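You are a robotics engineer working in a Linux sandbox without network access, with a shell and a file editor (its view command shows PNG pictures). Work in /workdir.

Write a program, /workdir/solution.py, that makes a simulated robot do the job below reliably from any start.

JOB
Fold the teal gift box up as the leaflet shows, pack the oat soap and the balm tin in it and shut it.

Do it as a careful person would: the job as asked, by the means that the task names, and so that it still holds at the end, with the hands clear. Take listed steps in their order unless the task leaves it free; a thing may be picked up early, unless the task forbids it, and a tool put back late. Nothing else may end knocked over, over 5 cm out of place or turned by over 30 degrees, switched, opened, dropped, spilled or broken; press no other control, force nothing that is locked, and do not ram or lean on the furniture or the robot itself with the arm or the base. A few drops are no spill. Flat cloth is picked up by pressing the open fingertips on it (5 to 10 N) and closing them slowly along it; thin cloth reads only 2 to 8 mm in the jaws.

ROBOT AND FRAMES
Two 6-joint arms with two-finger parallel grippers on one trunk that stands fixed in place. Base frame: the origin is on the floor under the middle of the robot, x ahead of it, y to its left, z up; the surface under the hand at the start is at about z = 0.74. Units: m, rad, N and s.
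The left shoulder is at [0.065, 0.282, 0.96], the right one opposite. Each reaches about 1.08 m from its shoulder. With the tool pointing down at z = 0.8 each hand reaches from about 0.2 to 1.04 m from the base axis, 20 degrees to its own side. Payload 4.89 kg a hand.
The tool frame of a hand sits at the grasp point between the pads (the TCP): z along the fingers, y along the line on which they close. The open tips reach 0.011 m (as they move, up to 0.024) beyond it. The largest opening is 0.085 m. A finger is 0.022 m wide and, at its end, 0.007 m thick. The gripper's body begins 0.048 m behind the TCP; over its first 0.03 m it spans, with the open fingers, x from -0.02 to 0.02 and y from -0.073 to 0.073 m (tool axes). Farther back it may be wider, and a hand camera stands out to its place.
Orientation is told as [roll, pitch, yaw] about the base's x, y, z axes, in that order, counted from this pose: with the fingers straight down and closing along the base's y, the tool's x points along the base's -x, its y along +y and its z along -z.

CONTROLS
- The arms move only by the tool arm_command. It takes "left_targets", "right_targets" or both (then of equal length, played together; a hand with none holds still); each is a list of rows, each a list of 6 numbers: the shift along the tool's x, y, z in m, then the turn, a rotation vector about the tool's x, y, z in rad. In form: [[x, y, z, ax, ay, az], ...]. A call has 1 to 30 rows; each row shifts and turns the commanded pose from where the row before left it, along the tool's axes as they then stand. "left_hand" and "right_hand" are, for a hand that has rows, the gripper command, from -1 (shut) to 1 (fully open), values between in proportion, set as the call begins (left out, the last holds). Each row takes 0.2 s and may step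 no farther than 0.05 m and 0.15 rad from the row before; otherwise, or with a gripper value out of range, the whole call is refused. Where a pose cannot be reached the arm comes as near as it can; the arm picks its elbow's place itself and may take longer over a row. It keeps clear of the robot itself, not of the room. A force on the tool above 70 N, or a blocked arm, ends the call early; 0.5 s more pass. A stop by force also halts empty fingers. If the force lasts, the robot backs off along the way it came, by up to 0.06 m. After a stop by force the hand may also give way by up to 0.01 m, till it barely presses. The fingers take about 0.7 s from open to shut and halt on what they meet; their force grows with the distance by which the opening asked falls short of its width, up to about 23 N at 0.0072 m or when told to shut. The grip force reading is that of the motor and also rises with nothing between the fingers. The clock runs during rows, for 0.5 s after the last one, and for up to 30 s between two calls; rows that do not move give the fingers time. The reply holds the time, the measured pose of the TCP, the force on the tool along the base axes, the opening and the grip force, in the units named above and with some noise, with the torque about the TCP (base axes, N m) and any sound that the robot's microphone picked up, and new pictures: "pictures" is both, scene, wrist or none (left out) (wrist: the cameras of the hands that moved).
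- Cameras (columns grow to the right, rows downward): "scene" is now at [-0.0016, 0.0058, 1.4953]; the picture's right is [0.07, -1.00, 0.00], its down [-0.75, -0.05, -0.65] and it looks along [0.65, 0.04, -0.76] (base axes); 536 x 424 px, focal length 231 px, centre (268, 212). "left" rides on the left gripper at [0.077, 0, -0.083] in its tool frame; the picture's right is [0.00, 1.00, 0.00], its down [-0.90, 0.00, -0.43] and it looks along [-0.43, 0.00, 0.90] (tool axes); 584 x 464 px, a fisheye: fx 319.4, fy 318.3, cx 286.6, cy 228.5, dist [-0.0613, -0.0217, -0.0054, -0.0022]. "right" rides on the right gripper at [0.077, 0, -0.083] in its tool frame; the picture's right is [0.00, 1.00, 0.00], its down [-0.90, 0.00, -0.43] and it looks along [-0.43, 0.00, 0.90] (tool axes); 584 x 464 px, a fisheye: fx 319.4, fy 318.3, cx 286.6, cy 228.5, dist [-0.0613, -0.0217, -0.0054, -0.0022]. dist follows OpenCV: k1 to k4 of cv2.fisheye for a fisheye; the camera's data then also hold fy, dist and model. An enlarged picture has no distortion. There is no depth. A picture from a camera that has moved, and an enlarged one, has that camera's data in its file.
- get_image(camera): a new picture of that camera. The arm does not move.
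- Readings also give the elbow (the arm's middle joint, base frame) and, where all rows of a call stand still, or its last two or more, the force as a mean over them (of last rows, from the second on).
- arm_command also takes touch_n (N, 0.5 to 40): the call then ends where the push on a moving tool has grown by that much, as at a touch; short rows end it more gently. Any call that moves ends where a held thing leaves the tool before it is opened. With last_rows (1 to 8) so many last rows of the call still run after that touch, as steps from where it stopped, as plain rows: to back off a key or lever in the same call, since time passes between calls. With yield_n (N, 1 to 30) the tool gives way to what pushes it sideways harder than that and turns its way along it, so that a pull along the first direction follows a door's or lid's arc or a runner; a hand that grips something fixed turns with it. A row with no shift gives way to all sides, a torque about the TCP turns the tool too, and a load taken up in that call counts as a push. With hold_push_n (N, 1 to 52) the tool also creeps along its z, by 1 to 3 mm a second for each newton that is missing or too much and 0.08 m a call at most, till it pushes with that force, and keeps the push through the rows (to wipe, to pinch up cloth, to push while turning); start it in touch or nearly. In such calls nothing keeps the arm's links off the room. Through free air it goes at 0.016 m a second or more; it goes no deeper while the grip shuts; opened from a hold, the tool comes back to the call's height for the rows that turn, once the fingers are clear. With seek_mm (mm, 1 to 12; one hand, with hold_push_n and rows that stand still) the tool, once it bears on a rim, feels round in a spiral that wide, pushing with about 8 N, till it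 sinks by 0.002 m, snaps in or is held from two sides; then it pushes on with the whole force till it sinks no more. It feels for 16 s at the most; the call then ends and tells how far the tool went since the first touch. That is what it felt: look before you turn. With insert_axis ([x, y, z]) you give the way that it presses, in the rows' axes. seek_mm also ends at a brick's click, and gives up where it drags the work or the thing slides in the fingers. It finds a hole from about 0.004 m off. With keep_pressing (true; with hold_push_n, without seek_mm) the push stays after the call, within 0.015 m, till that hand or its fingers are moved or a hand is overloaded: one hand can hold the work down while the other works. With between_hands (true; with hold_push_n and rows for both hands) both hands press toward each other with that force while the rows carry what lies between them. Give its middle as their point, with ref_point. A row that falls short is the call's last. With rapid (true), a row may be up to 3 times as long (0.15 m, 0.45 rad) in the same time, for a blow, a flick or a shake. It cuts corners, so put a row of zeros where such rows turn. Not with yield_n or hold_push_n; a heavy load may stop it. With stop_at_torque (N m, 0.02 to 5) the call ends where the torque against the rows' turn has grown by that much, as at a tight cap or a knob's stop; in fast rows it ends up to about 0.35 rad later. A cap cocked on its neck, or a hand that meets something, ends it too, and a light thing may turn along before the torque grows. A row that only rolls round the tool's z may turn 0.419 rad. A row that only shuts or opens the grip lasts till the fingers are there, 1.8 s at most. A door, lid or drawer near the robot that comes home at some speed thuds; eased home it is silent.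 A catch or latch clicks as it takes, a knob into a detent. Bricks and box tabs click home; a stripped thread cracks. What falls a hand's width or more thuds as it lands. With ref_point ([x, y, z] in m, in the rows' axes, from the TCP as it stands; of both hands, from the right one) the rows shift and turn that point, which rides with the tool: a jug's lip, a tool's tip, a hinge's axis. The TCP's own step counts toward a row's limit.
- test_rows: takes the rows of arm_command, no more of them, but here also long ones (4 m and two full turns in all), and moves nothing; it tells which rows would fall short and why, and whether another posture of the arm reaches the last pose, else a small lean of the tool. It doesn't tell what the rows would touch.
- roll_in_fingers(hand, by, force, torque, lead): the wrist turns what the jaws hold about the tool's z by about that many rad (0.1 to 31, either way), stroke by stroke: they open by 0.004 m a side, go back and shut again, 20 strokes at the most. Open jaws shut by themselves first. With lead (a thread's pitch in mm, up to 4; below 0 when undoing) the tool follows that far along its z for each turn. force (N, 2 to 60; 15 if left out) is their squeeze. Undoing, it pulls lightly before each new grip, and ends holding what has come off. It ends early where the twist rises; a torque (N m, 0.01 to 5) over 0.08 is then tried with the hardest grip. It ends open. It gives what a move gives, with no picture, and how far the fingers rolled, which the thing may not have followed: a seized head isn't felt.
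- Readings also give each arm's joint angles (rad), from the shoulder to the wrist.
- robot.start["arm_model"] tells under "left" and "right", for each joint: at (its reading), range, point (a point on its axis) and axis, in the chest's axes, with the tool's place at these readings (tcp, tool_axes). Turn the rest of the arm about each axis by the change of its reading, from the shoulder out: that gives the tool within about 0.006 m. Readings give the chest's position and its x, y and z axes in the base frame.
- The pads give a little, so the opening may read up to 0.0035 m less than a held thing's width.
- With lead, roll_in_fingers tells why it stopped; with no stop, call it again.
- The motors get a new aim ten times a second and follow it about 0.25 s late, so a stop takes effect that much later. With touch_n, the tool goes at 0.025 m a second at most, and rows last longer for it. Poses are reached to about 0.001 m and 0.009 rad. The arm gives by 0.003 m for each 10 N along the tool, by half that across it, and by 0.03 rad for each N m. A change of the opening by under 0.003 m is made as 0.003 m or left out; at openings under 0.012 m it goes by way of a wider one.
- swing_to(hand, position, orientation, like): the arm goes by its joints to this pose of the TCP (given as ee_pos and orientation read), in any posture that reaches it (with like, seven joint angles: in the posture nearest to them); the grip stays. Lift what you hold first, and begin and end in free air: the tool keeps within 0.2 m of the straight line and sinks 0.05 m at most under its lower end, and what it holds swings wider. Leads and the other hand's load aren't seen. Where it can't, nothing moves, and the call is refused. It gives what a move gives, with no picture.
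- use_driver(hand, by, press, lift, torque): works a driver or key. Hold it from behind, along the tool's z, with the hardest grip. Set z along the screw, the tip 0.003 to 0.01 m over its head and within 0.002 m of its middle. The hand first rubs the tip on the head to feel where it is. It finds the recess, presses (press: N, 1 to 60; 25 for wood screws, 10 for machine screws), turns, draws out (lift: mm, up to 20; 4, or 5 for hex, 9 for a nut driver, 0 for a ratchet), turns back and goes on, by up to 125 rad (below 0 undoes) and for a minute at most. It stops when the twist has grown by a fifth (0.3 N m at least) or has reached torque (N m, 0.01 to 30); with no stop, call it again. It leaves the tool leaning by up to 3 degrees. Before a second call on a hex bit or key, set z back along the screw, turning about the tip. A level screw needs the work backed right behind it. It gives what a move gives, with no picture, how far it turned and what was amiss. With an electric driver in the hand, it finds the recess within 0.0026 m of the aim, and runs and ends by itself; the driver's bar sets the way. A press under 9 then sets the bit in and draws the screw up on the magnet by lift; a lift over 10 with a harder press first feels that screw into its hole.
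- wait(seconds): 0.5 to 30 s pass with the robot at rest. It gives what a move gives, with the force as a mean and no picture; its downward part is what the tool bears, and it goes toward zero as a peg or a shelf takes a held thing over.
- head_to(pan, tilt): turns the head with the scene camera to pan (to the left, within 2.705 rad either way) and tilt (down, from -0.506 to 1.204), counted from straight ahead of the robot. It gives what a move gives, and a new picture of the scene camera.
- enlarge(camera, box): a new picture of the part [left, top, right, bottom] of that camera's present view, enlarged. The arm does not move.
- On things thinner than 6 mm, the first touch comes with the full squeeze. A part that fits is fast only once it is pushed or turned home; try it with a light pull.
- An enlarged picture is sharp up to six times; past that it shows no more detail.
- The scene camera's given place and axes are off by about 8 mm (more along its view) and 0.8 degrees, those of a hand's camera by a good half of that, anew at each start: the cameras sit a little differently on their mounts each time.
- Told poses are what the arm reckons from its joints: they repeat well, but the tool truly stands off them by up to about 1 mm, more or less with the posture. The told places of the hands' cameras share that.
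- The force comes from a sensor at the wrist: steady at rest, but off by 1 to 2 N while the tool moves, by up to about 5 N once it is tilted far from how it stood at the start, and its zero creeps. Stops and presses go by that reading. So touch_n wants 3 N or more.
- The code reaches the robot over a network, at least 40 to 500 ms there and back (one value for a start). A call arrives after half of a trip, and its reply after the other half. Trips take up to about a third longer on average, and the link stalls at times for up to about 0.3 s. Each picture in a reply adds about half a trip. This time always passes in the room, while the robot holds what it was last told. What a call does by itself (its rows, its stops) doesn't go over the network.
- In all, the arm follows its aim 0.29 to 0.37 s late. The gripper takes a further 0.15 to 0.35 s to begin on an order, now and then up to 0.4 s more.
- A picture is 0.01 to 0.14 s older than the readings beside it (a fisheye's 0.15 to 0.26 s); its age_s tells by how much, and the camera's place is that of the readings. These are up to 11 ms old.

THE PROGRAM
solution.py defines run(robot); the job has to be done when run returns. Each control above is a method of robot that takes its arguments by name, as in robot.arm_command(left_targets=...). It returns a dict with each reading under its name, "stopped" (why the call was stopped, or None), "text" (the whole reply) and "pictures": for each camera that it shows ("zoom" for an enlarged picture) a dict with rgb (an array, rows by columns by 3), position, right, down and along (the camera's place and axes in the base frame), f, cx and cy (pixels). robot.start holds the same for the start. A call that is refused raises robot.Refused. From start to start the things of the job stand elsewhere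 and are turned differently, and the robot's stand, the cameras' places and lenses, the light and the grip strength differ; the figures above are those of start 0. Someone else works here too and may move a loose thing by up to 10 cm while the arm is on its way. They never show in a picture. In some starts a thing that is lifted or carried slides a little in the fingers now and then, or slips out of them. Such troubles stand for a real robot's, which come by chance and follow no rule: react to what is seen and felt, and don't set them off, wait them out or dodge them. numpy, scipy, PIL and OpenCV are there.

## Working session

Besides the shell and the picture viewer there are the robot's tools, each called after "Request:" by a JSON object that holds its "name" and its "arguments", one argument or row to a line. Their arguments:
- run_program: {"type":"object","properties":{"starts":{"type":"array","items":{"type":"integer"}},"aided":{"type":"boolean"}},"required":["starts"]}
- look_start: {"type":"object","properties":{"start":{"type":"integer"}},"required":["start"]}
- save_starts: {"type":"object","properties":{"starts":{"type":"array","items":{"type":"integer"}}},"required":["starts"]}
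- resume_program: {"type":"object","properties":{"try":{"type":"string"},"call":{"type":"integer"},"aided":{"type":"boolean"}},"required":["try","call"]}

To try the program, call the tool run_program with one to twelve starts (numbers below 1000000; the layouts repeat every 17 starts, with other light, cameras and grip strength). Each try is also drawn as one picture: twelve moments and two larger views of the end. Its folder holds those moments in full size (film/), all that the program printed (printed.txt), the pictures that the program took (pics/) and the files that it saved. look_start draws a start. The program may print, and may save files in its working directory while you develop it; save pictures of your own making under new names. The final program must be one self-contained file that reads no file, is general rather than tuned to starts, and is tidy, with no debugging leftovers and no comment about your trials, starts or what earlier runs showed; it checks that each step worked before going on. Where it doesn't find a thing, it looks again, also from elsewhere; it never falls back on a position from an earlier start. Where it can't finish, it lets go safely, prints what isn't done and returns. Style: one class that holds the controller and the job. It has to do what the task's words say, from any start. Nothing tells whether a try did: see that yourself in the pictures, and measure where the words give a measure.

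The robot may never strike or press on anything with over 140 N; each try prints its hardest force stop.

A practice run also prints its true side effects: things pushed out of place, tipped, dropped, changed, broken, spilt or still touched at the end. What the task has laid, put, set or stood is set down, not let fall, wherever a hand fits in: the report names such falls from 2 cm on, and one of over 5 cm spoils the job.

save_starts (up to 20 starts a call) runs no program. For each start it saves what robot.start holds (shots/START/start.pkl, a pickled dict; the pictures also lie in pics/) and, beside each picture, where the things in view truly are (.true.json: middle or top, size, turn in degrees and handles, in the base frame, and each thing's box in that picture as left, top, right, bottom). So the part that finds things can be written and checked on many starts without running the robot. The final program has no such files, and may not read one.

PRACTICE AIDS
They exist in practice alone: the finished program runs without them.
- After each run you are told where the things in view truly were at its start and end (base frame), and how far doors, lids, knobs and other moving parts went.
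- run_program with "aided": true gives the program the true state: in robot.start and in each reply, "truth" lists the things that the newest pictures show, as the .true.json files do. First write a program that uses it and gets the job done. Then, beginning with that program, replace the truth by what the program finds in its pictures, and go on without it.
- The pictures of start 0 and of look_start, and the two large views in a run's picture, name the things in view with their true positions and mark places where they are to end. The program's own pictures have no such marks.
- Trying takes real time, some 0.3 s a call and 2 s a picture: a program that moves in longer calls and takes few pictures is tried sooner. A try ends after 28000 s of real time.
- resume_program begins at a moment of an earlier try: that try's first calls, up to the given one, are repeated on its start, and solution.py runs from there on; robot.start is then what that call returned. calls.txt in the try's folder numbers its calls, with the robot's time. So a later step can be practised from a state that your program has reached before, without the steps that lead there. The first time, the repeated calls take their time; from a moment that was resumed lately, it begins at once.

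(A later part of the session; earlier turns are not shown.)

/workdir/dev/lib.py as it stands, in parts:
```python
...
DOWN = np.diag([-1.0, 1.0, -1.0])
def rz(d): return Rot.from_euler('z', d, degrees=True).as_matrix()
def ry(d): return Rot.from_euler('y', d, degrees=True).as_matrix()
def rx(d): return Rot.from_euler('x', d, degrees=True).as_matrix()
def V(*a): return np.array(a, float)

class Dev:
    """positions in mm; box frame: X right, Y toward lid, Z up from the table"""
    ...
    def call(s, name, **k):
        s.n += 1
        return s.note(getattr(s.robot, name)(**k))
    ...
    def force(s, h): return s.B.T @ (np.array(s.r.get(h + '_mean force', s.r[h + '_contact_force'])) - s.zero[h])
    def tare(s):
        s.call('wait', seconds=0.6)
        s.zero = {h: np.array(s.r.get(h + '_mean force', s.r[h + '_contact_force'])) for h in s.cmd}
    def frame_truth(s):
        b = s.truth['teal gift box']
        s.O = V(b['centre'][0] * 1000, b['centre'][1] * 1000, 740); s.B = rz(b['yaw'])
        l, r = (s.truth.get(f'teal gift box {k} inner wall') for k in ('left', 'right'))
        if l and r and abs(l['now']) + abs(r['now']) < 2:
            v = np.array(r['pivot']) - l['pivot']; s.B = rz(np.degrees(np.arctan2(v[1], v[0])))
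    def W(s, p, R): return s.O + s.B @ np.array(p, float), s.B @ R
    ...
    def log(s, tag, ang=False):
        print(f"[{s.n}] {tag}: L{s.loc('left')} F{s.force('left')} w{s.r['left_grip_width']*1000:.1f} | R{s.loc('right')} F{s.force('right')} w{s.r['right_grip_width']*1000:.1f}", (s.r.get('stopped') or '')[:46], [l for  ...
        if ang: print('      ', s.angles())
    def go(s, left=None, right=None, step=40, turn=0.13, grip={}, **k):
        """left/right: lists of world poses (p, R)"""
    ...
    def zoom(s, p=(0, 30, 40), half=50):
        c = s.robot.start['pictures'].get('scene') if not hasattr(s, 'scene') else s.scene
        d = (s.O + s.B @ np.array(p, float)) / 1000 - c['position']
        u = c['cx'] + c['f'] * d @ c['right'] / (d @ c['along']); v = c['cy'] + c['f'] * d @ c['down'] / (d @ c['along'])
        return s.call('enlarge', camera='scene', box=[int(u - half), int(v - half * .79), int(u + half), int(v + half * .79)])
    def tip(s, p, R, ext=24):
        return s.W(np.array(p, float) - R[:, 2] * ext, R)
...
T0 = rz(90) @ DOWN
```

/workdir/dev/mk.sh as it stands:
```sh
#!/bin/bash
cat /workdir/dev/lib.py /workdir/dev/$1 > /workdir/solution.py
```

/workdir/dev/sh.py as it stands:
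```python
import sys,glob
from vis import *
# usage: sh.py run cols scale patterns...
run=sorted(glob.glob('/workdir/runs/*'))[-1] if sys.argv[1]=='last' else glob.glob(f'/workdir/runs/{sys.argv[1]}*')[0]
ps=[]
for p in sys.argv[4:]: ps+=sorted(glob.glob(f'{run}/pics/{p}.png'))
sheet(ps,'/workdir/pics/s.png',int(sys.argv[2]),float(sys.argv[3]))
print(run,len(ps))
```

Request:
{"name": "run_program", "arguments": {
  "starts": [13],
  "aided": true
}}

```text
start 13: the program ran to its end; ended at 44 s after 25 calls; force stops 0; side effects: gift box is still touched; picture: runs/005_start13/film.png
truly, at the start (base frame, m): teal gift box middle [0.625, -0.059, 0.741], turned -86.0 degrees; oat soap middle [0.769, 0.23, 0.749], turned -104.0 degrees; teal gift box inside top [0.629, -0.059, 0.743], turned -86.0 degrees; balm tin middle [0.658, -0.347, 0.749], turned -82.0 degrees; teal gift box left inner wall middle [0.61, 0.134, 0.741], turned to 0.0 degrees (shut 90.0, open 0.0); teal gift box right inner wall middle [0.64, -0.253, 0.741], turned to 0.0 degrees (shut 90.0, open 0.0); teal gift box left wall top middle [0.612, 0.1, 0.741], turned to 0.0 degrees (shut 90.0, open 0.0); teal gift box right wall top middle [0.637, -0.219, 0.741], turned to 0.0 degrees (shut 90.0, open 0.0); teal gift box left outer wall middle [0.615, 0.065, 0.741], turned to -0.0 degrees (shut 90.0, open 0.0); teal gift box left back ear middle [0.7, 0.061, 0.741], turned to 0.0 degrees (shut 90.0, open 0.0); teal gift box right outer wall middle [0.634, -0.184, 0.741], turned to -0.0 degrees (shut 90.0, open 0.0); teal gift box right front ear middle [0.55, -0.179, 0.741], turned to -0.0 degrees (shut 90.0, open 0.0); teal gift box left front ear middle [0.532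, 0.048, 0.741], turned to -0.0 degrees (shut 90.0, open 0.0); teal gift box right back ear middle [0.717, -0.166, 0.741], turned to 0.0 degrees (shut 90.0, open 0.0); teal gift box left lid wing middle [0.786, 0.059, 0.741], turned to 0.0 degrees (shut 90.0, open 0.0); teal gift box right lid wing middle [0.802, -0.151, 0.741], turned to 0.0 degrees (shut 90.0, open 0.0)
truly, at the end (base frame, m): teal gift box middle [0.627, -0.059, 0.741], turned -85.0 degrees; oat soap middle [0.769, 0.23, 0.749], turned -104.0 degrees; teal gift box inside top [0.631, -0.059, 0.743], turned -85.0 degrees; balm tin middle [0.658, -0.347, 0.749], turned -82.0 degrees; teal gift box left outer wall middle [0.616, 0.065, 0.742], turned to 0.0 degrees (shut 90.0, open 0.0); teal gift box front wall middle [0.542, -0.067, 0.742], turned to 1.3 degrees (shut 90.0, open 0.0); teal gift box left wall top middle [0.613, 0.1, 0.742], turned to -0.0 degrees (shut 90.0, open 0.0); teal gift box left back ear middle [0.7, 0.062, 0.742], turned to 0.0 degrees (shut 90.0, open 0.0); teal gift box left front ear middle [0.533, 0.047, 0.742], turned to 0.0 degrees (shut 90.0, open 0.0); teal gift box back wall middle [0.712, -0.051, 0.741], turned to -0.0 degrees (shut 90.0, open 0.0); teal gift box right front ear middle [0.554, -0.18, 0.742], turned to 0.0 degrees (shut 90.0, open 0.0); teal gift box left inner wall middle [0.609, 0.134, 0.742], turned to -0.0 degrees (shut 90.0, open 0.0); teal gift box right outer wall middle [0.638, -0.184, 0.741], turned to -0.0 degrees (shut 90.0, open 0.0); teal gift box left lid wing middle [0.786, 0.061, 0.742], turned to 0.0 degrees (shut 90.0, open 0.0); teal gift box lid middle [0.796, -0.044, 0.741], turned to 0.0 degrees (shut 90.0, open 0.0);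 teal gift box right wall top middle [0.641, -0.218, 0.741], turned to 0.0 degrees (shut 90.0, open 0.0)
truly, parts that move: teal gift box left inner wall turns from 90 (shut) to 0 (open) degrees: 0 at the start, 0 to 0 on the way, -0 at the end; teal gift box right inner wall turns from 90 (shut) to 0 (open) degrees: 0 at the start, 0 to 0 on the way, -0 at the end; teal gift box left wall top turns from 90 (shut) to 0 (open) degrees: 0 at the start, 0 to 0 on the way, -0 at the end; teal gift box right wall top turns from 90 (shut) to 0 (open) degrees: 0 at the start, 0 to 0 on the way, 0 at the end; teal gift box left outer wall turns from 90 (shut) to 0 (open) degrees: -0 at the start, -0 to -0 on the way, 0 at the end; teal gift box left back ear turns from 90 (shut) to 0 (open) degrees: 0 at the start, 0 to 0 on the way, 0 at the end; teal gift box right outer wall turns from 90 (shut) to 0 (open) degrees: -0 at the start, -0 to -0 on the way, -0 at the end; teal gift box right front ear turns from 90 (shut) to 0 (open) degrees: -0 at the start, -0 to -0 on the way, 0 at the end
[4] press: L[-60.7  -0.   25.7] F[-1.2 -2.7  8.6] w0.0 | R[  49.8 -132.1   25. ] F[-0.3  0.7  1.2] w0.0  
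[5] edge: L[-60.7   0.2  25.6] F[-0.8 -2.2  8.6] w0.0 | R[  50.1 -127.6   24.2] F[ 0.2 -1.9  0.1] w0.0  
[6] edge: L[-60.5   0.7  25.7] F[-0.8 -0.9  8.4] w0.0 | R[  50.2 -126.7   24.5] F[ 0.2 -2.4  0.3] w0.0  
[7] edge: L[-60.7   1.2  25.7] F[-1.1  0.3  8.2] w0.0 | R[  50.3 -125.4   24.7] F[ 1.8 -4.   0.5] w0.0  
rad 60
[9] a3: L[-60.7   1.3  25.7] F[-0.8  0.6  8.3] w0.0 | R[  49.5 -125.1   27.7] F[ 0.  -1.4 -0.6] w0.0  
       FW=1 | box [0.2 2.  1. ] yaw -85.0 tilt 0
[11] a6: L[-60.7   1.3  25.7] F[-0.8  0.5  8.2] w0.0 | R[  49.6 -124.3   31. ] F[-0.1  0.1 -0.2] w0.0  
       FW=1 | box [0.2 2.  1. ] yaw -85.0 tilt 0
[13] a10: L[-60.7   1.3  25.7] F[-0.8  0.5  8.2] w0.0 | R[  49.8 -124.4   35.4] F[ 0.1  0.3 -0.4] w0.0  
       FW=1 | box [0.2 2.  1. ] yaw -85.0 tilt 0
[15] a20: L[-60.7   1.3  25.7] F[-0.8  0.5  8.3] w0.0 | R[  50.  -121.6   45.2] F[ 0.7 -0.1 -0.4] w0.0  
       FW=1 | box [0.2 2.  1. ] yaw -85.0 tilt 0
[17] a30: L[-60.6   1.3  25.7] F[-0.8  0.6  8.3] w0.0 | R[  50.2 -116.6   54.9] F[-0.4 -0.2 -0.9] w0.0  
       FW=1 | box [0.2 2.  1. ] yaw -85.0 tilt 0
[19] a45: L[-60.6   1.3  25.7] F[-0.8  0.5  8.3] w0.0 | R[  50.1 -107.    67.5] F[ 0.3 -0.5 -0.7] w0.0  
       FW=1 | box [0.2 2.  1. ] yaw -85.0 tilt 0
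[21] 90: L[-60.6   1.3  25.7] F[-0.9  0.5  8.1] w0.0 | R[ 49.6 -68.3  63.7] F[ 0.2  0.1 -0.2] w0.0  
       FW=1 | box [0.2 2.  1. ] yaw -85.0 tilt 0
[23] rel: L[-60.6   1.3  25.7] F[-0.7  0.9  7.9] w0.0 | R[  50.  -139.9   64.6] F[0.6 0.2 0.2] w0.0  
       FW=1 | box [0.2 2.  1. ] yaw -85.0 tilt 0
[25] rel10: L[-60.6   1.3  25.7] F[-0.6  0.4  8.3] w0.0 | R[  50.1 -140.1   64.5] F[0.5 0.4 0.2] w0.0  
       FW=1 | box [0.2 2.  1. ] yaw -85.0 tilt 0
```

```bash
cd /workdir/dev; cat > e2.py <<'EOF'
def run(robot):
    d = Dev(robot); d.frame_truth()
    RL = ry(-25) @ rz(90) @ T0
    RL = ry(-25) @ rz(-90) @ T0
    d.go(left=d.tip((-110,30,100),RL), right=d.tip((50,-140,60),T0), grip={'left':85,'right':0})
    d.go(left=d.tip((-50,0,10),RL,11), right=d.tip((50,-132,12),T0)); d.tare()
    d.go(left=d.tip((-50,0,0),RL,11), right=d.tip((50,-132,0.5),T0), step=3); d.log('press')
    for y in (-127,-126,-125,-124,-123):
        d.go(right=[d.tip((50,y,.5),T0)]*3, step=3); d.log('edge')
        if d.force('right')[1]<-7: break
    rad=-54-(y+11)
    print('rad',rad)
    for a in (3,6,10,20,30,45):
        d.go(right=[d.tip((50,-54-11-rad*np.cos(np.radians(a)),.5+rad*np.sin(np.radians(a))),T0)]*3,step=3)
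        d.zoom(); d.log(f'a{a}',True)
    d.go(right=d.tip((50,-54-11-3,40),T0),step=5); d.zoom(); d.log('90',True)
    d.go(right=d.tip((50,-140,40),T0),step=10); d.zoom(); d.log('rel',True)
    d.call('wait',seconds=10); d.zoom(); d.log('rel10',True)
EOF
./mk.sh e2.py
```

```text
(no output)
```

Request:
{"name": "run_program", "arguments": {
  "starts": [13],
  "aided": true
}}

```text
start 13: the program ran to its end; ended at 47 s after 27 calls; force stops 0; side effects: gift box is still touched; picture: runs/006_start13/film.png
truly, at the start (base frame, m): teal gift box middle [0.625, -0.059, 0.741], turned -86.0 degrees; oat soap middle [0.769, 0.23, 0.749], turned -104.0 degrees; teal gift box inside top [0.629, -0.059, 0.743], turned -86.0 degrees; balm tin middle [0.658, -0.347, 0.749], turned -82.0 degrees; teal gift box left inner wall middle [0.61, 0.134, 0.741], turned to 0.0 degrees (shut 90.0, open 0.0); teal gift box right inner wall middle [0.64, -0.253, 0.741], turned to 0.0 degrees (shut 90.0, open 0.0); teal gift box left wall top middle [0.612, 0.1, 0.741], turned to 0.0 degrees (shut 90.0, open 0.0); teal gift box right wall top middle [0.637, -0.219, 0.741], turned to 0.0 degrees (shut 90.0, open 0.0); teal gift box left outer wall middle [0.615, 0.065, 0.741], turned to -0.0 degrees (shut 90.0, open 0.0); teal gift box left back ear middle [0.7, 0.061, 0.741], turned to 0.0 degrees (shut 90.0, open 0.0); teal gift box right outer wall middle [0.634, -0.184, 0.741], turned to -0.0 degrees (shut 90.0, open 0.0); teal gift box right front ear middle [0.55, -0.179, 0.741], turned to -0.0 degrees (shut 90.0, open 0.0); teal gift box left front ear middle [0.532, 0.048, 0.741], turned to -0.0 degrees (shut 90.0, open 0.0); teal gift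 box right back ear middle [0.717, -0.166, 0.741], turned to 0.0 degrees (shut 90.0, open 0.0); teal gift box left lid wing middle [0.786, 0.059, 0.741], turned to 0.0 degrees (shut 90.0, open 0.0); teal gift box right lid wing middle [0.802, -0.151, 0.741], turned to 0.0 degrees (shut 90.0, open 0.0)
truly, at the end (base frame, m): teal gift box middle [0.628, -0.059, 0.741], turned -85.0 degrees; oat soap middle [0.769, 0.23, 0.749], turned -104.0 degrees; teal gift box inside top [0.632, -0.058, 0.743], turned -85.0 degrees; balm tin middle [0.658, -0.347, 0.749], turned -82.0 degrees; teal gift box left outer wall middle [0.616, 0.066, 0.742], turned to 0.0 degrees (shut 90.0, open 0.0); teal gift box front wall middle [0.543, -0.067, 0.742], turned to 0.2 degrees (shut 90.0, open 0.0); teal gift box back wall middle [0.713, -0.051, 0.741], turned to 0.0 degrees (shut 90.0, open 0.0); teal gift box left front ear middle [0.533, 0.047, 0.742], turned to 0.0 degrees (shut 90.0, open 0.0); teal gift box left back ear middle [0.701, 0.062, 0.742], turned to 0.0 degrees (shut 90.0, open 0.0); teal gift box left wall top middle [0.613, 0.1, 0.742], turned to -0.0 degrees (shut 90.0, open 0.0); teal gift box right front ear middle [0.554, -0.18, 0.742], turned to 0.0 degrees (shut 90.0, open 0.0); teal gift box left inner wall middle [0.61, 0.135, 0.742], turned to -0.0 degrees (shut 90.0, open 0.0); teal gift box right outer wall middle [0.639, -0.183, 0.741], turned to -0.0 degrees (shut 90.0, open 0.0); teal gift box left lid wing middle [0.787, 0.062, 0.742], turned to 0.0 degrees (shut 90.0, open 0.0); teal gift box lid middle [0.796, -0.043, 0.741], turned to -0.0 degrees (shut 90.0, open 0.0); teal gift box right back ear middle [0.722, -0.164, 0.742], turned to 0.0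 degrees (shut 90.0, open 0.0)
truly, parts that move: teal gift box left inner wall turns from 90 (shut) to 0 (open) degrees: 0 at the start, 0 to 0 on the way, -0 at the end; teal gift box right inner wall turns from 90 (shut) to 0 (open) degrees: 0 at the start, 0 to 0 on the way, -0 at the end; teal gift box left wall top turns from 90 (shut) to 0 (open) degrees: 0 at the start, 0 to 0 on the way, -0 at the end; teal gift box right wall top turns from 90 (shut) to 0 (open) degrees: 0 at the start, 0 to 0 on the way, 0 at the end; teal gift box left outer wall turns from 90 (shut) to 0 (open) degrees: -0 at the start, -0 to -0 on the way, 0 at the end; teal gift box left back ear turns from 90 (shut) to 0 (open) degrees: 0 at the start, 0 to 0 on the way, 0 at the end; teal gift box right outer wall turns from 90 (shut) to 0 (open) degrees: -0 at the start, -0 to -0 on the way, -0 at the end; teal gift box right front ear turns from 90 (shut) to 0 (open) degrees: -0 at the start, -0 to -0 on the way, 0 at the end
[4] press: L[-55.1  -0.3  17. ] F[-2.2 -4.1 18.3] w85.5 | R[  50.4 -132.6   24.4] F[-0.1  0.4 -0.3] w0.0  
[5] edge: L[-55.1  -0.2  17. ] F[-1.7 -3.8 18.3] w85.5 | R[  49.6 -128.1   24.5] F[-0.  -1.7  0.1] w0.0  
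[6] edge: L[-55.1   0.2  17. ] F[-1.4 -2.5 18. ] w85.5 | R[  50.2 -127.1   24.8] F[-0.1 -3.7  0.2] w0.0  
[7] edge: L[-54.9   0.7  16.7] F[-1.3 -1.5 17.8] w85.5 | R[  50.1 -126.6   24.5] F[ 1.6 -6.4  2.2] w0.0  
[8] edge: L[-54.9   0.9  16.7] F[-1.4 -1.1 17.6] w85.5 | R[  50.3 -126.1   24.5] F[ 2.1 -6.2  0.7] w0.0  
[9] edge: L[-55.    1.2  16.7] F[-1.3 -0.2 17.4] w85.5 | R[  50.5 -125.1   24.5] F[ 1.4 -6.7  0.7] w0.0  
rad 58
[11] a3: L[-55.    1.4  17. ] F[-1.3 -0.3 17.4] w85.5 | R[  50.6 -124.7   26.7] F[ 1.7 -5.9 -1.1] w0.0  
       FW=2 | box [0.2 2.  1. ] yaw -85.0 tilt 0
[13] a6: L[-55.    1.4  17. ] F[-1.2 -0.1 17.4] w85.5 | R[  50.8 -124.2   29.9] F[ 1.7 -5.3 -2. ] w0.0  
       FW=5 | box [0.2 2.  1. ] yaw -85.0 tilt 0
[15] a10: L[-54.9   1.5  17. ] F[-1.1 -0.1 17.4] w85.5 | R[  49.8 -122.2   34.8] F[ 0.1 -4.5 -2.3] w0.0  
        | box [0.2 3.  1. ] yaw -85.0 tilt 0
[17] a20: L[-54.9   1.5  17. ] F[-1.  -0.2 17.4] w85.5 | R[  50.  -119.7   43.6] F[-0.6 -0.  -0.8] w0.0  
        | box [0.2 3.  1. ] yaw -85.0 tilt 0
[19] a30: L[-55.    1.4  16.9] F[-1.  -0.3 17.5] w85.5 | R[  50.2 -114.9   53.2] F[-0.4  0.2 -0.3] w0.0  
        | box [0.2 3.  1. ] yaw -85.0 tilt 0
[21] a45: L[-54.9   1.4  16.9] F[-1.1 -0.3 17.4] w85.5 | R[  50.6 -106.4   64.9] F[-0.8  0.2 -0.5] w0.0  
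        | box [0.2 3.  1. ] yaw -85.0 tilt 0
[23] 90: L[-54.9   1.4  16.9] F[-0.9 -0.5 17.4] w85.5 | R[ 49.7 -68.   63.6] F[-0.2 -0.6 -0.2] w0.0  
        | box [0.2 3.  1. ] yaw -85.0 tilt 0
[25] rel: L[-54.9   1.4  16.9] F[-0.7 -0.6 17.3] w85.5 | R[  49.7 -139.8   63.8] F[-0.5  0.6 -1.1] w0.0  
        | box [0.2 3.  1. ] yaw -85.0 tilt 0
[27] rel10: L[-54.9   1.4  16.9] F[-1.  -0.4 17.4] w85.5 | R[  49.8 -139.7   63.7] F[-0.5  0.9 -1.1] w0.0  
        | box [0.2 3.  1. ] yaw -85.0 tilt 0
```

```bash
cd /workdir/dev; cat > e3.py <<'EOF'
def run(robot):
    d = Dev(robot)
    # left camera looks along -y, horizontally
    R = rx(-90) @ rz(-90) @ DOWN @ ry(25.5)
    print(R @ V(-.43,0,.9))
    cam = V(620, 130, 1010)
    d.go(right=(V(620,-150,1000),DOWN), left=(cam - R @ V(77,0,-83), R)); d.log('x'); print(d.r['left_joint angles'])
    for yaw,g in ((90,85),(90,40),(90,0),(0,0)):
        d.go(right=[(V(620,-150,1000),rz(yaw)@DOWN)]*5, grip={'right':g}); d.log('g')
        d.call('enlarge',camera='left',box=[186,128,386,328])
    d.call('enlarge',camera='left',box=[256,215,316,275])
    d.call('get_image',camera='left')
    d.go(right=[(V(620,-150,1000),rz(90)@DOWN)]*5)
    d.call('enlarge',camera='left',box=[256,215,316,275])
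EOF
./mk.sh e3.py
```

```text
(no output)
```

Request:
{"name": "run_program", "arguments": {
  "starts": [13]
}}

```text
start 13: the program ran to its end; ended at 25 s after 13 calls; force stops 0; side effects: none; picture: runs/007_start13/film.png
truly, at the start (base frame, m): teal gift box middle [0.625, -0.059, 0.741], turned -86.0 degrees; oat soap middle [0.769, 0.23, 0.749], turned -104.0 degrees; teal gift box inside top [0.629, -0.059, 0.743], turned -86.0 degrees; balm tin middle [0.658, -0.347, 0.749], turned -82.0 degrees; teal gift box left inner wall middle [0.61, 0.134, 0.741], turned to 0.0 degrees (shut 90.0, open 0.0); teal gift box right inner wall middle [0.64, -0.253, 0.741], turned to 0.0 degrees (shut 90.0, open 0.0); teal gift box left wall top middle [0.612, 0.1, 0.741], turned to 0.0 degrees (shut 90.0, open 0.0); teal gift box right wall top middle [0.637, -0.219, 0.741], turned to 0.0 degrees (shut 90.0, open 0.0); teal gift box left outer wall middle [0.615, 0.065, 0.741], turned to -0.0 degrees (shut 90.0, open 0.0); teal gift box left back ear middle [0.7, 0.061, 0.741], turned to 0.0 degrees (shut 90.0, open 0.0); teal gift box right outer wall middle [0.634, -0.184, 0.741], turned to -0.0 degrees (shut 90.0, open 0.0); teal gift box right front ear middle [0.55, -0.179, 0.741], turned to -0.0 degrees (shut 90.0, open 0.0); teal gift box left front ear middle [0.532, 0.048, 0.741], turned to -0.0 degrees (shut 90.0, open 0.0); teal gift box right back ear middle [0.717, -0.166, 0.741], turned to 0.0 degrees (shut 90.0, open 0.0); teal gift box left lid wing middle [0.786, 0.059, 0.741], turned to 0.0 degrees (shut 90.0, open 0.0); teal gift box right lid wing middle [0.802, -0.151, 0.741], turned to 0.0 degrees (shut 90.0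, open 0.0)
truly, at the end (base frame, m): teal gift box middle [0.625, -0.059, 0.741], turned -86.0 degrees; oat soap middle [0.769, 0.23, 0.749], turned -104.0 degrees; teal gift box inside top [0.629, -0.059, 0.743], turned -86.0 degrees; balm tin middle [0.658, -0.347, 0.749], turned -82.0 degrees; teal gift box right outer wall middle [0.634, -0.184, 0.741], turned to -0.0 degrees (shut 90.0, open 0.0); teal gift box right wall top middle [0.637, -0.219, 0.741], turned to 0.0 degrees (shut 90.0, open 0.0); teal gift box right front ear middle [0.55, -0.179, 0.741], turned to -0.0 degrees (shut 90.0, open 0.0); teal gift box right back ear middle [0.717, -0.166, 0.741], turned to 0.0 degrees (shut 90.0, open 0.0); teal gift box right inner wall middle [0.64, -0.253, 0.741], turned to 0.0 degrees (shut 90.0, open 0.0); teal gift box front wall middle [0.54, -0.066, 0.741], turned to 0.0 degrees (shut 90.0, open 0.0); teal gift box back wall middle [0.71, -0.053, 0.741], turned to -0.0 degrees (shut 90.0, open 0.0); teal gift box left outer wall middle [0.615, 0.065, 0.741], turned to -0.0 degrees (shut 90.0, open 0.0); teal gift box left wall top middle [0.612, 0.1, 0.741], turned to 0.0 degrees (shut 90.0, open 0.0); teal gift box left back ear middle [0.7, 0.061, 0.741], turned to 0.0 degrees (shut 90.0, open 0.0); teal gift box left front ear middle [0.532, 0.048, 0.741], turned to -0.0 degrees (shut 90.0, open 0.0); teal gift box right lid wing middle [0.802, -0.151, 0.741], turned to 0.0 degrees (shut 90.0, open 0.0)
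truly, parts that move: teal gift box left inner wall turns from 90 (shut) to 0 (open) degrees: 0 at the start, 0 to 0 on the way, 0 at the end; teal gift box right inner wall turns from 90 (shut) to 0 (open) degrees: 0 at the start, 0 to 0 on the way, 0 at the end; teal gift box left wall top turns from 90 (shut) to 0 (open) degrees: 0 at the start, 0 to 0 on the way, 0 at the end; teal gift box right wall top turns from 90 (shut) to 0 (open) degrees: 0 at the start, 0 to 0 on the way, 0 at the end; teal gift box left outer wall turns from 90 (shut) to 0 (open) degrees: -0 at the start, -0 to -0 on the way, -0 at the end; teal gift box left back ear turns from 90 (shut) to 0 (open) degrees: 0 at the start, 0 to 0 on the way, 0 at the end; teal gift box right outer wall turns from 90 (shut) to 0 (open) degrees: -0 at the start, -0 to -0 on the way, -0 at the end; teal gift box right front ear turns from 90 (shut) to 0 (open) degrees: -0 at the start, -0 to -0 on the way, -0 at the end
[ 0. -1.  0.]
[1] x: L[620.5  22.3 303.8] F[ 2.9 -7.3  0.7] w85.1 | R[ 619.9 -149.7  260.2] F[0.1 0.4 0.3] w85.1  
[0.08, 0.37, 0.0, 1.812, 2.34, 0.45, -1.391]
[2] g: L[620.6  22.3 303.8] F[ 3.3 -6.8  0.6] w85.1 | R[ 619.9 -149.8  260.3] F[0.3 0.2 0.5] w85.1  
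[4] g: L[620.6  22.3 303.8] F[ 3.3 -6.8  0.6] w85.1 | R[ 619.9 -149.8  260.3] F[0.3 0.3 0.3] w39.6  
[6] g: L[620.5  22.3 303.8] F[ 3.3 -6.8  0.6] w85.1 | R[ 619.9 -149.8  260.3] F[0.2 0.2 0.3] w0.0  
[8] g: L[620.5  22.3 303.8] F[ 3.2 -6.8  0.6] w85.1 | R[ 619.8 -149.8  260.2] F[-0.5  0.3  0.3] w0.0
```

```bash
cd /workdir/dev; python3 sh.py last 3 0.9 '*zoom'; cat ../runs/007*/pics/*zoom.json
```

```text
/workdir/runs/007_start13 6
{"position": [0.6197, 0.1306, 1.0098], "right": [1.0, -0.0015, -0.0025], "down": [0.0025, 0.0011, 1.0], "along": [-0.0015, -1.0, 0.0011], "f": 854.3, "cx": 293.7, "cy": 293.3, "age_s": 0.199}{"position": [0.6197, 0.1306, 1.0098], "right": [1.0, -0.0015, -0.0025], "down": [0.0025, 0.0011, 1.0], "along": [-0.0015, -1.0, 0.0011], "f": 854.3, "cx": 293.7, "cy": 293.3, "age_s": 0.198}{"position": [0.6197, 0.1306, 1.0098], "right": [1.0, -0.0015, -0.0025], "down": [0.0025, 0.0011, 1.0], "along": [-0.0015, -1.0, 0.0011], "f": 854.3, "cx": 293.7, "cy": 293.3, "age_s": 0.186}{"position": [0.6197, 0.1306, 1.0098], "right": [1.0, -0.0015, -0.0025], "down": [0.0025, 0.0011, 1.0], "along": [-0.0015, -1.0, 0.0011], "f": 854.3, "cx": 293.7, "cy": 293.3, "age_s": 0.203}{"position": [0.6197, 0.1306, 1.0098], "right": [1.0, -0.0015, -0.0025], "down": [0.0025, 0.0011, 1.0], "along": [-0.0015, -1.0, 0.0011], "f": 2178.6, "cx": 296.2, "cy": 177.0, "age_s": 0.208}{"position": [0.6197, 0.1306, 1.0098], "right": [1.0, -0.0015, -0.0025], "down": [0.0025, 0.0011, 1.0], "along": [-0.0015, -1.0, 0.0011], "f": 2178.6, "cx": 296.2, "cy": 177.0, "age_s": 0.21}
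```

View /workdir/pics/s.png

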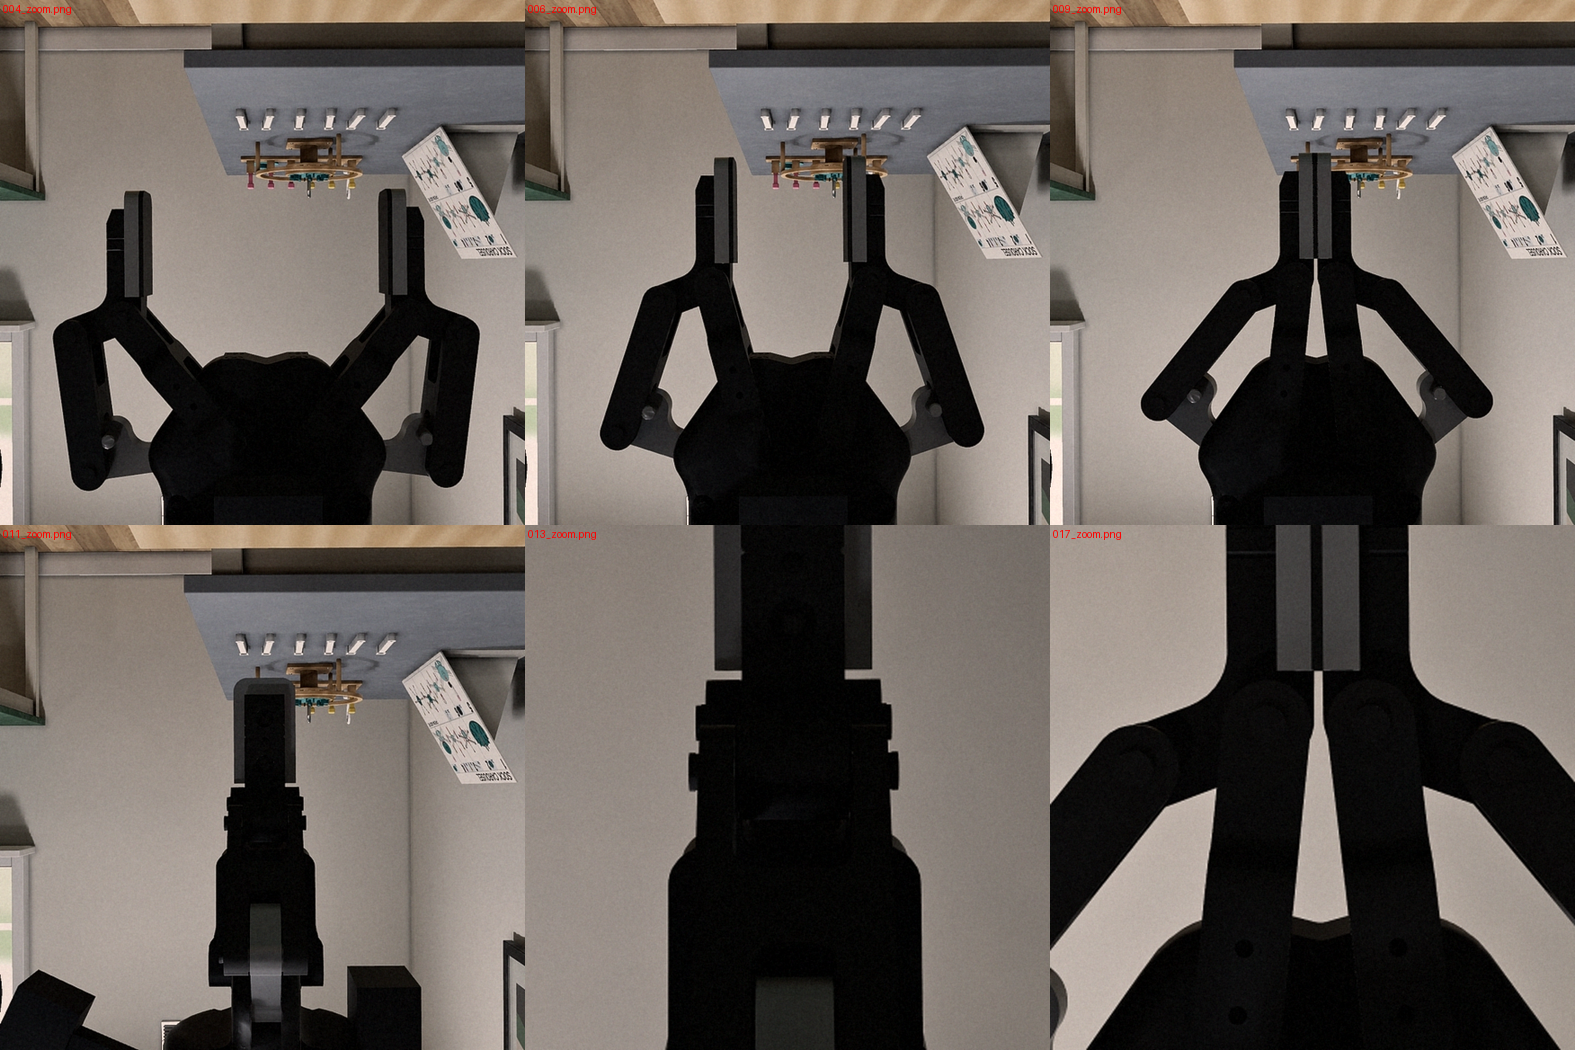

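```bash
cd /workdir/dev; cat >> lib.py <<'EOF'
def pad(p, R, side, w=85):
    """TCP position that puts the inner tip edge of the finger on tool side (+1/-1 along y) at p"""
    return np.array(p, float) - R @ V(0, side * w / 2, ext(w))
def ext(w):
    return np.interp(w, [0, 20, 40, 60, 75, 85], [24, 23.8, 22.3, 18.8, 14.6, 11])
def cs(a): return np.cos(np.radians(a)), np.sin(np.radians(a))
EOF
cat > e2.py <<'EOF'
def run(robot):
    d = Dev(robot); d.frame_truth()
    RL = ry(-35) @ rz(-90) @ T0
    RR = rx(8) @ rz(90) @ T0     # camera to +X, closing along Y
    side = 1 if RR[1,1] < 0 else -1
    P = lambda y,z,R=RR: d.W(pad((50,y,z),R,side),R)
    d.go(left=d.tip((-110,30,100),RL), right=P(-125,60), grip={'left':85,'right':85})
    d.go(left=d.tip((-60,0,12),RL,11), right=P(-122,12)); d.tare()
    d.go(left=d.tip((-60,0,1),RL,11), right=P(-122,1), step=3); d.log('press')
    for y in (-116,-115,-114,-113,-112):
        d.go(right=[P(y,1)]*3, step=3); d.log('edge')
        if d.force('right')[1]<-6: break
    rad=-54-y
    print('rad',rad)
    for a in (3,6,10,15,20,30,45):
        c,s=cs(a)
        d.go(right=[P(-54-rad*c,1+rad*s-a/10)]*3,step=3)
        d.zoom(); d.log(f'a{a}',True)
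    for y,z in ((-90,40),(-80,40),(-70,40),(-58,40),(-70,40),(-80,40),(-90,40),(-100,40),(-125,40)):
        d.go(right=[P(y,z)]*3,step=5); d.zoom(); d.log(f'y{y}',True)
    d.call('wait',seconds=10); d.zoom(); d.log('rel10',True)
EOF
./mk.sh e2.py
```

```text
(no output)
```

Request:
{"name": "run_program", "arguments": {
  "starts": [13],
  "aided": true
}}

```text
start 13: the program ran to its end; ended at 63 s after 43 calls; force stops 0; side effects: gift box is still touched; picture: runs/008_start13/film.png
truly, at the start (base frame, m): teal gift box middle [0.625, -0.059, 0.741], turned -86.0 degrees; oat soap middle [0.769, 0.23, 0.749], turned -104.0 degrees; teal gift box inside top [0.629, -0.059, 0.743], turned -86.0 degrees; balm tin middle [0.658, -0.347, 0.749], turned -82.0 degrees; teal gift box left inner wall middle [0.61, 0.134, 0.741], turned to 0.0 degrees (shut 90.0, open 0.0); teal gift box right inner wall middle [0.64, -0.253, 0.741], turned to 0.0 degrees (shut 90.0, open 0.0); teal gift box left wall top middle [0.612, 0.1, 0.741], turned to 0.0 degrees (shut 90.0, open 0.0); teal gift box right wall top middle [0.637, -0.219, 0.741], turned to 0.0 degrees (shut 90.0, open 0.0); teal gift box left outer wall middle [0.615, 0.065, 0.741], turned to -0.0 degrees (shut 90.0, open 0.0); teal gift box left back ear middle [0.7, 0.061, 0.741], turned to 0.0 degrees (shut 90.0, open 0.0); teal gift box right outer wall middle [0.634, -0.184, 0.741], turned to -0.0 degrees (shut 90.0, open 0.0); teal gift box right front ear middle [0.55, -0.179, 0.741], turned to -0.0 degrees (shut 90.0, open 0.0); teal gift box left front ear middle [0.532, 0.048, 0.741], turned to -0.0 degrees (shut 90.0, open 0.0); teal gift box right back ear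 middle [0.717, -0.166, 0.741], turned to 0.0 degrees (shut 90.0, open 0.0); teal gift box left lid wing middle [0.786, 0.059, 0.741], turned to 0.0 degrees (shut 90.0, open 0.0); teal gift box right lid wing middle [0.802, -0.151, 0.741], turned to 0.0 degrees (shut 90.0, open 0.0)
truly, at the end (base frame, m): teal gift box middle [0.627, -0.059, 0.741], turned -85.0 degrees; oat soap middle [0.769, 0.23, 0.749], turned -104.0 degrees; teal gift box inside top [0.631, -0.058, 0.743], turned -85.0 degrees; balm tin middle [0.658, -0.347, 0.749], turned -82.0 degrees; teal gift box left outer wall middle [0.616, 0.066, 0.742], turned to 0.0 degrees (shut 90.0, open 0.0); teal gift box front wall middle [0.542, -0.066, 0.742], turned to 0.0 degrees (shut 90.0, open 0.0); teal gift box right front ear middle [0.553, -0.179, 0.742], turned to 0.0 degrees (shut 90.0, open 0.0); teal gift box left wall top middle [0.613, 0.101, 0.742], turned to -0.0 degrees (shut 90.0, open 0.0); teal gift box left front ear middle [0.533, 0.047, 0.742], turned to 0.0 degrees (shut 90.0, open 0.0); teal gift box left back ear middle [0.701, 0.062, 0.742], turned to 0.0 degrees (shut 90.0, open 0.0); teal gift box back wall middle [0.713, -0.051, 0.741], turned to -0.0 degrees (shut 90.0, open 0.0); teal gift box right outer wall middle [0.638, -0.183, 0.741], turned to -0.0 degrees (shut 90.0, open 0.0); teal gift box left inner wall middle [0.61, 0.135, 0.742], turned to -0.0 degrees (shut 90.0, open 0.0); teal gift box right wall top middle [0.641, -0.218, 0.741], turned to 0.0 degrees (shut 90.0, open 0.0); teal gift box left lid wing middle [0.787, 0.061, 0.742], turned to 0.0 degrees (shut 90.0, open 0.0); teal gift box right inner wall middle [0.644, -0.252, 0.741], turned to -0.0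 degrees (shut 90.0, open 0.0)
truly, parts that move: teal gift box left inner wall turns from 90 (shut) to 0 (open) degrees: 0 at the start, 0 to 0 on the way, -0 at the end; teal gift box right inner wall turns from 90 (shut) to 0 (open) degrees: 0 at the start, 0 to 0 on the way, -0 at the end; teal gift box left wall top turns from 90 (shut) to 0 (open) degrees: 0 at the start, 0 to 0 on the way, -0 at the end; teal gift box right wall top turns from 90 (shut) to 0 (open) degrees: 0 at the start, 0 to 0 on the way, 0 at the end; teal gift box left outer wall turns from 90 (shut) to 0 (open) degrees: -0 at the start, -0 to -0 on the way, 0 at the end; teal gift box left back ear turns from 90 (shut) to 0 (open) degrees: 0 at the start, 0 to 0 on the way, 0 at the end; teal gift box right outer wall turns from 90 (shut) to 0 (open) degrees: -0 at the start, -0 to -0 on the way, -0 at the end; teal gift box right front ear turns from 90 (shut) to 0 (open) degrees: -0 at the start, -0 to -0 on the way, 0 at the end
.7 -72.8  20. ] F[ 1.3 -6.5 -0.5] w85.1  
       FW=2 | box [0.2 2.  1. ] yaw -85.0 tilt 0
[13] a6: L[-66.2   1.5  17.8] F[-0.3 -0.3 17.1] w85.5 | R[ 50.4 -72.5  22.7] F[ 1.9 -4.8 -1.6] w85.1  
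       FW=4 | box [0.2 2.  1. ] yaw -85.0 tilt 0
[15] a10: L[-66.2   1.5  17.8] F[-0.3 -0.2 17.1] w85.5 | R[ 50.5 -72.2  26.1] F[ 1.  -5.2 -2.1] w85.1  
       FW=8 | box [0.2 2.  1. ] yaw -85.0 tilt 0
[17] a15: L[-66.2   1.5  17.8] F[-0.2 -0.2 17.1] w85.5 | R[ 50.5 -71.2  30.8] F[ 0.4 -4.7 -2.9] w85.1  
       FW=11 | box [0.2 2.  1. ] yaw -85.0 tilt 0
[19] a20: L[-66.2   1.6  17.8] F[-0.  -0.1 17.1] w85.5 | R[ 49.4 -67.9  35.8] F[-0.2 -0.4 -0.5] w85.1  
        | box [0.2 2.  1. ] yaw -85.0 tilt 0
[21] a30: L[-66.2   1.6  17.8] F[-0.1 -0.3 17.1] w85.5 | R[ 49.5 -63.8  44.1] F[-0.7 -0.6 -0.4] w85.1  
        | box [0.2 2.  1. ] yaw -85.0 tilt 0
[23] a45: L[-66.2   1.5  17.7] F[-0.  -0.4 17.1] w85.5 | R[ 50.1 -54.8  54.5] F[-0.3  0.1 -0.7] w85.1  
        | box [0.2 2.  1. ] yaw -85.0 tilt 0
[25] y-90: L[-66.2   1.5  17.7] F[ 0.  -0.4 17.1] w85.5 | R[ 49.8 -49.8  57.1] F[-0.3 -0.7 -0.4] w85.1  
        | box [0.2 2.  1. ] yaw -85.0 tilt 0
[27] y-80: L[-66.1   1.5  17.7] F[-0.  -0.5 17.2] w85.5 | R[ 50.3 -39.4  56.9] F[-0.3 -0.1 -0.6] w85.1  
        | box [0.2 2.  1. ] yaw -85.0 tilt 0
[29] y-70: L[-66.1   1.5  17.7] F[-0.  -0.6 17.2] w85.5 | R[ 50.  -29.4  56.9] F[-0.5 -0.1 -0.1] w85.1  
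        | box [0.2 2.  1. ] yaw -85.0 tilt 0
[31] y-58: L[-66.1   1.5  17.7] F[-0.1 -0.6 17.2] w85.5 | R[ 50.1 -17.6  57.4] F[-0.8 -0.4 -0.3] w85.1  
        | box [0.2 2.  1. ] yaw -85.0 tilt 0
[33] y-70: L[-66.1   1.5  17.7] F[-0.  -0.5 17.1] w85.5 | R[ 49.6 -29.2  56.9] F[-0.6  0.1  0.3] w85.1  
        | box [0.2 2.  1. ] yaw -85.0 tilt 0
[35] y-80: L[-66.1   1.5  17.7] F[-0.1 -0.6 17.2] w85.5 | R[ 50.2 -39.6  56.5] F[ 0.2  0.5 -0.1] w85.1  
        | box [0.2 2.  1. ] yaw -85.0 tilt 0
[37] y-90: L[-66.1   1.4  17.7] F[-0.1 -0.6 17.1] w85.5 | R[ 49.8 -49.5  57.1] F[-0.5  0.3 -0.2] w85.1  
        | box [0.2 2.  1. ] yaw -85.0 tilt 0
[39] y-100: L[-66.1   1.4  17.7] F[-0.1 -0.6 17.2] w85.5 | R[ 49.7 -59.6  56.9] F[-0.7  0.3  0. ] w85.1  
        | box [0.2 2.  1. ] yaw -85.0 tilt 0
[41] y-125: L[-66.1   1.4  17.7] F[-0.  -0.6 17.1] w85.5 | R[ 49.5 -85.   56.8] F[-0.3  0.8  0.1] w85.1  
        | box [0.2 2.  1. ] yaw -85.0 tilt 0
[43] rel10: L[-66.1   1.4  17.7] F[-0.  -0.7 17.2] w85.5 | R[ 49.5 -85.   56.8] F[-0.4  1.   0.1] w85.1  
        | box [0.2 2.  1. ] yaw -85.0 tilt 0
```

```bash
cd /workdir/dev; cat > e2.py <<'EOF'
def run(robot):
    d = Dev(robot); d.frame_truth()
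    RL = ry(-40) @ rz(-90) @ T0
    RR = rx(8) @ rz(90) @ T0     # camera to +X, closing along Y
    side = 1 if RR[1,1] < 0 else -1
    P = lambda y,z,R=RR: d.W(pad((35,y,z),R,side),R)
    d.go(left=d.tip((-110,30,100),RL), right=P(-125,60), grip={'left':85,'right':85})
    d.go(left=d.tip((-25,10,12),RL,11), right=P(-122,12)); d.tare()
    d.go(left=d.tip((-25,10,-2),RL,11), right=P(-122,0.5), step=3); d.log('press')
    for y in (-114,-112,-111,-110,-109):
        d.go(right=[P(y,.5)]*3, step=3); d.log('edge')
        if d.force('right')[1]<-11: break
    rad=-54-y
    print('rad',rad)
    d.go(right=[P(-54-rad*cs(a)[0],.5+rad*cs(a)[1]) for a in range(4,21,4)]);d.zoom(); d.log(f'a20',True)
    d.go(right=[P(-54-rad*cs(a)[0],.5+rad*cs(a)[1]) for a in range(24,41,4)]);d.zoom(); d.log(f'a40',True)
    d.go(right=[P(-54-rad*cs(a)[0],.5+rad*cs(a)[1]) for a in range(44,61,4)]);d.zoom(); d.log(f'a60',True)
    d.go(right=P(-125,55),step=10);d.zoom(); d.log(f'rel',True)
    d.go(right=P(-125,10),step=20)
    for y,z in ((-100,15),(-90,25),(-80,35),(-70,40),(-58,40),(-70,40),(-80,40),(-90,40),(-125,40)):
        d.go(right=[P(y,z)]*3,step=5); d.zoom(); d.log(f'y{y}',True)
    d.call('wait',seconds=10); d.zoom(); d.log('rel10',True)
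EOF
./mk.sh e2.py
```

```text
(no output)
```

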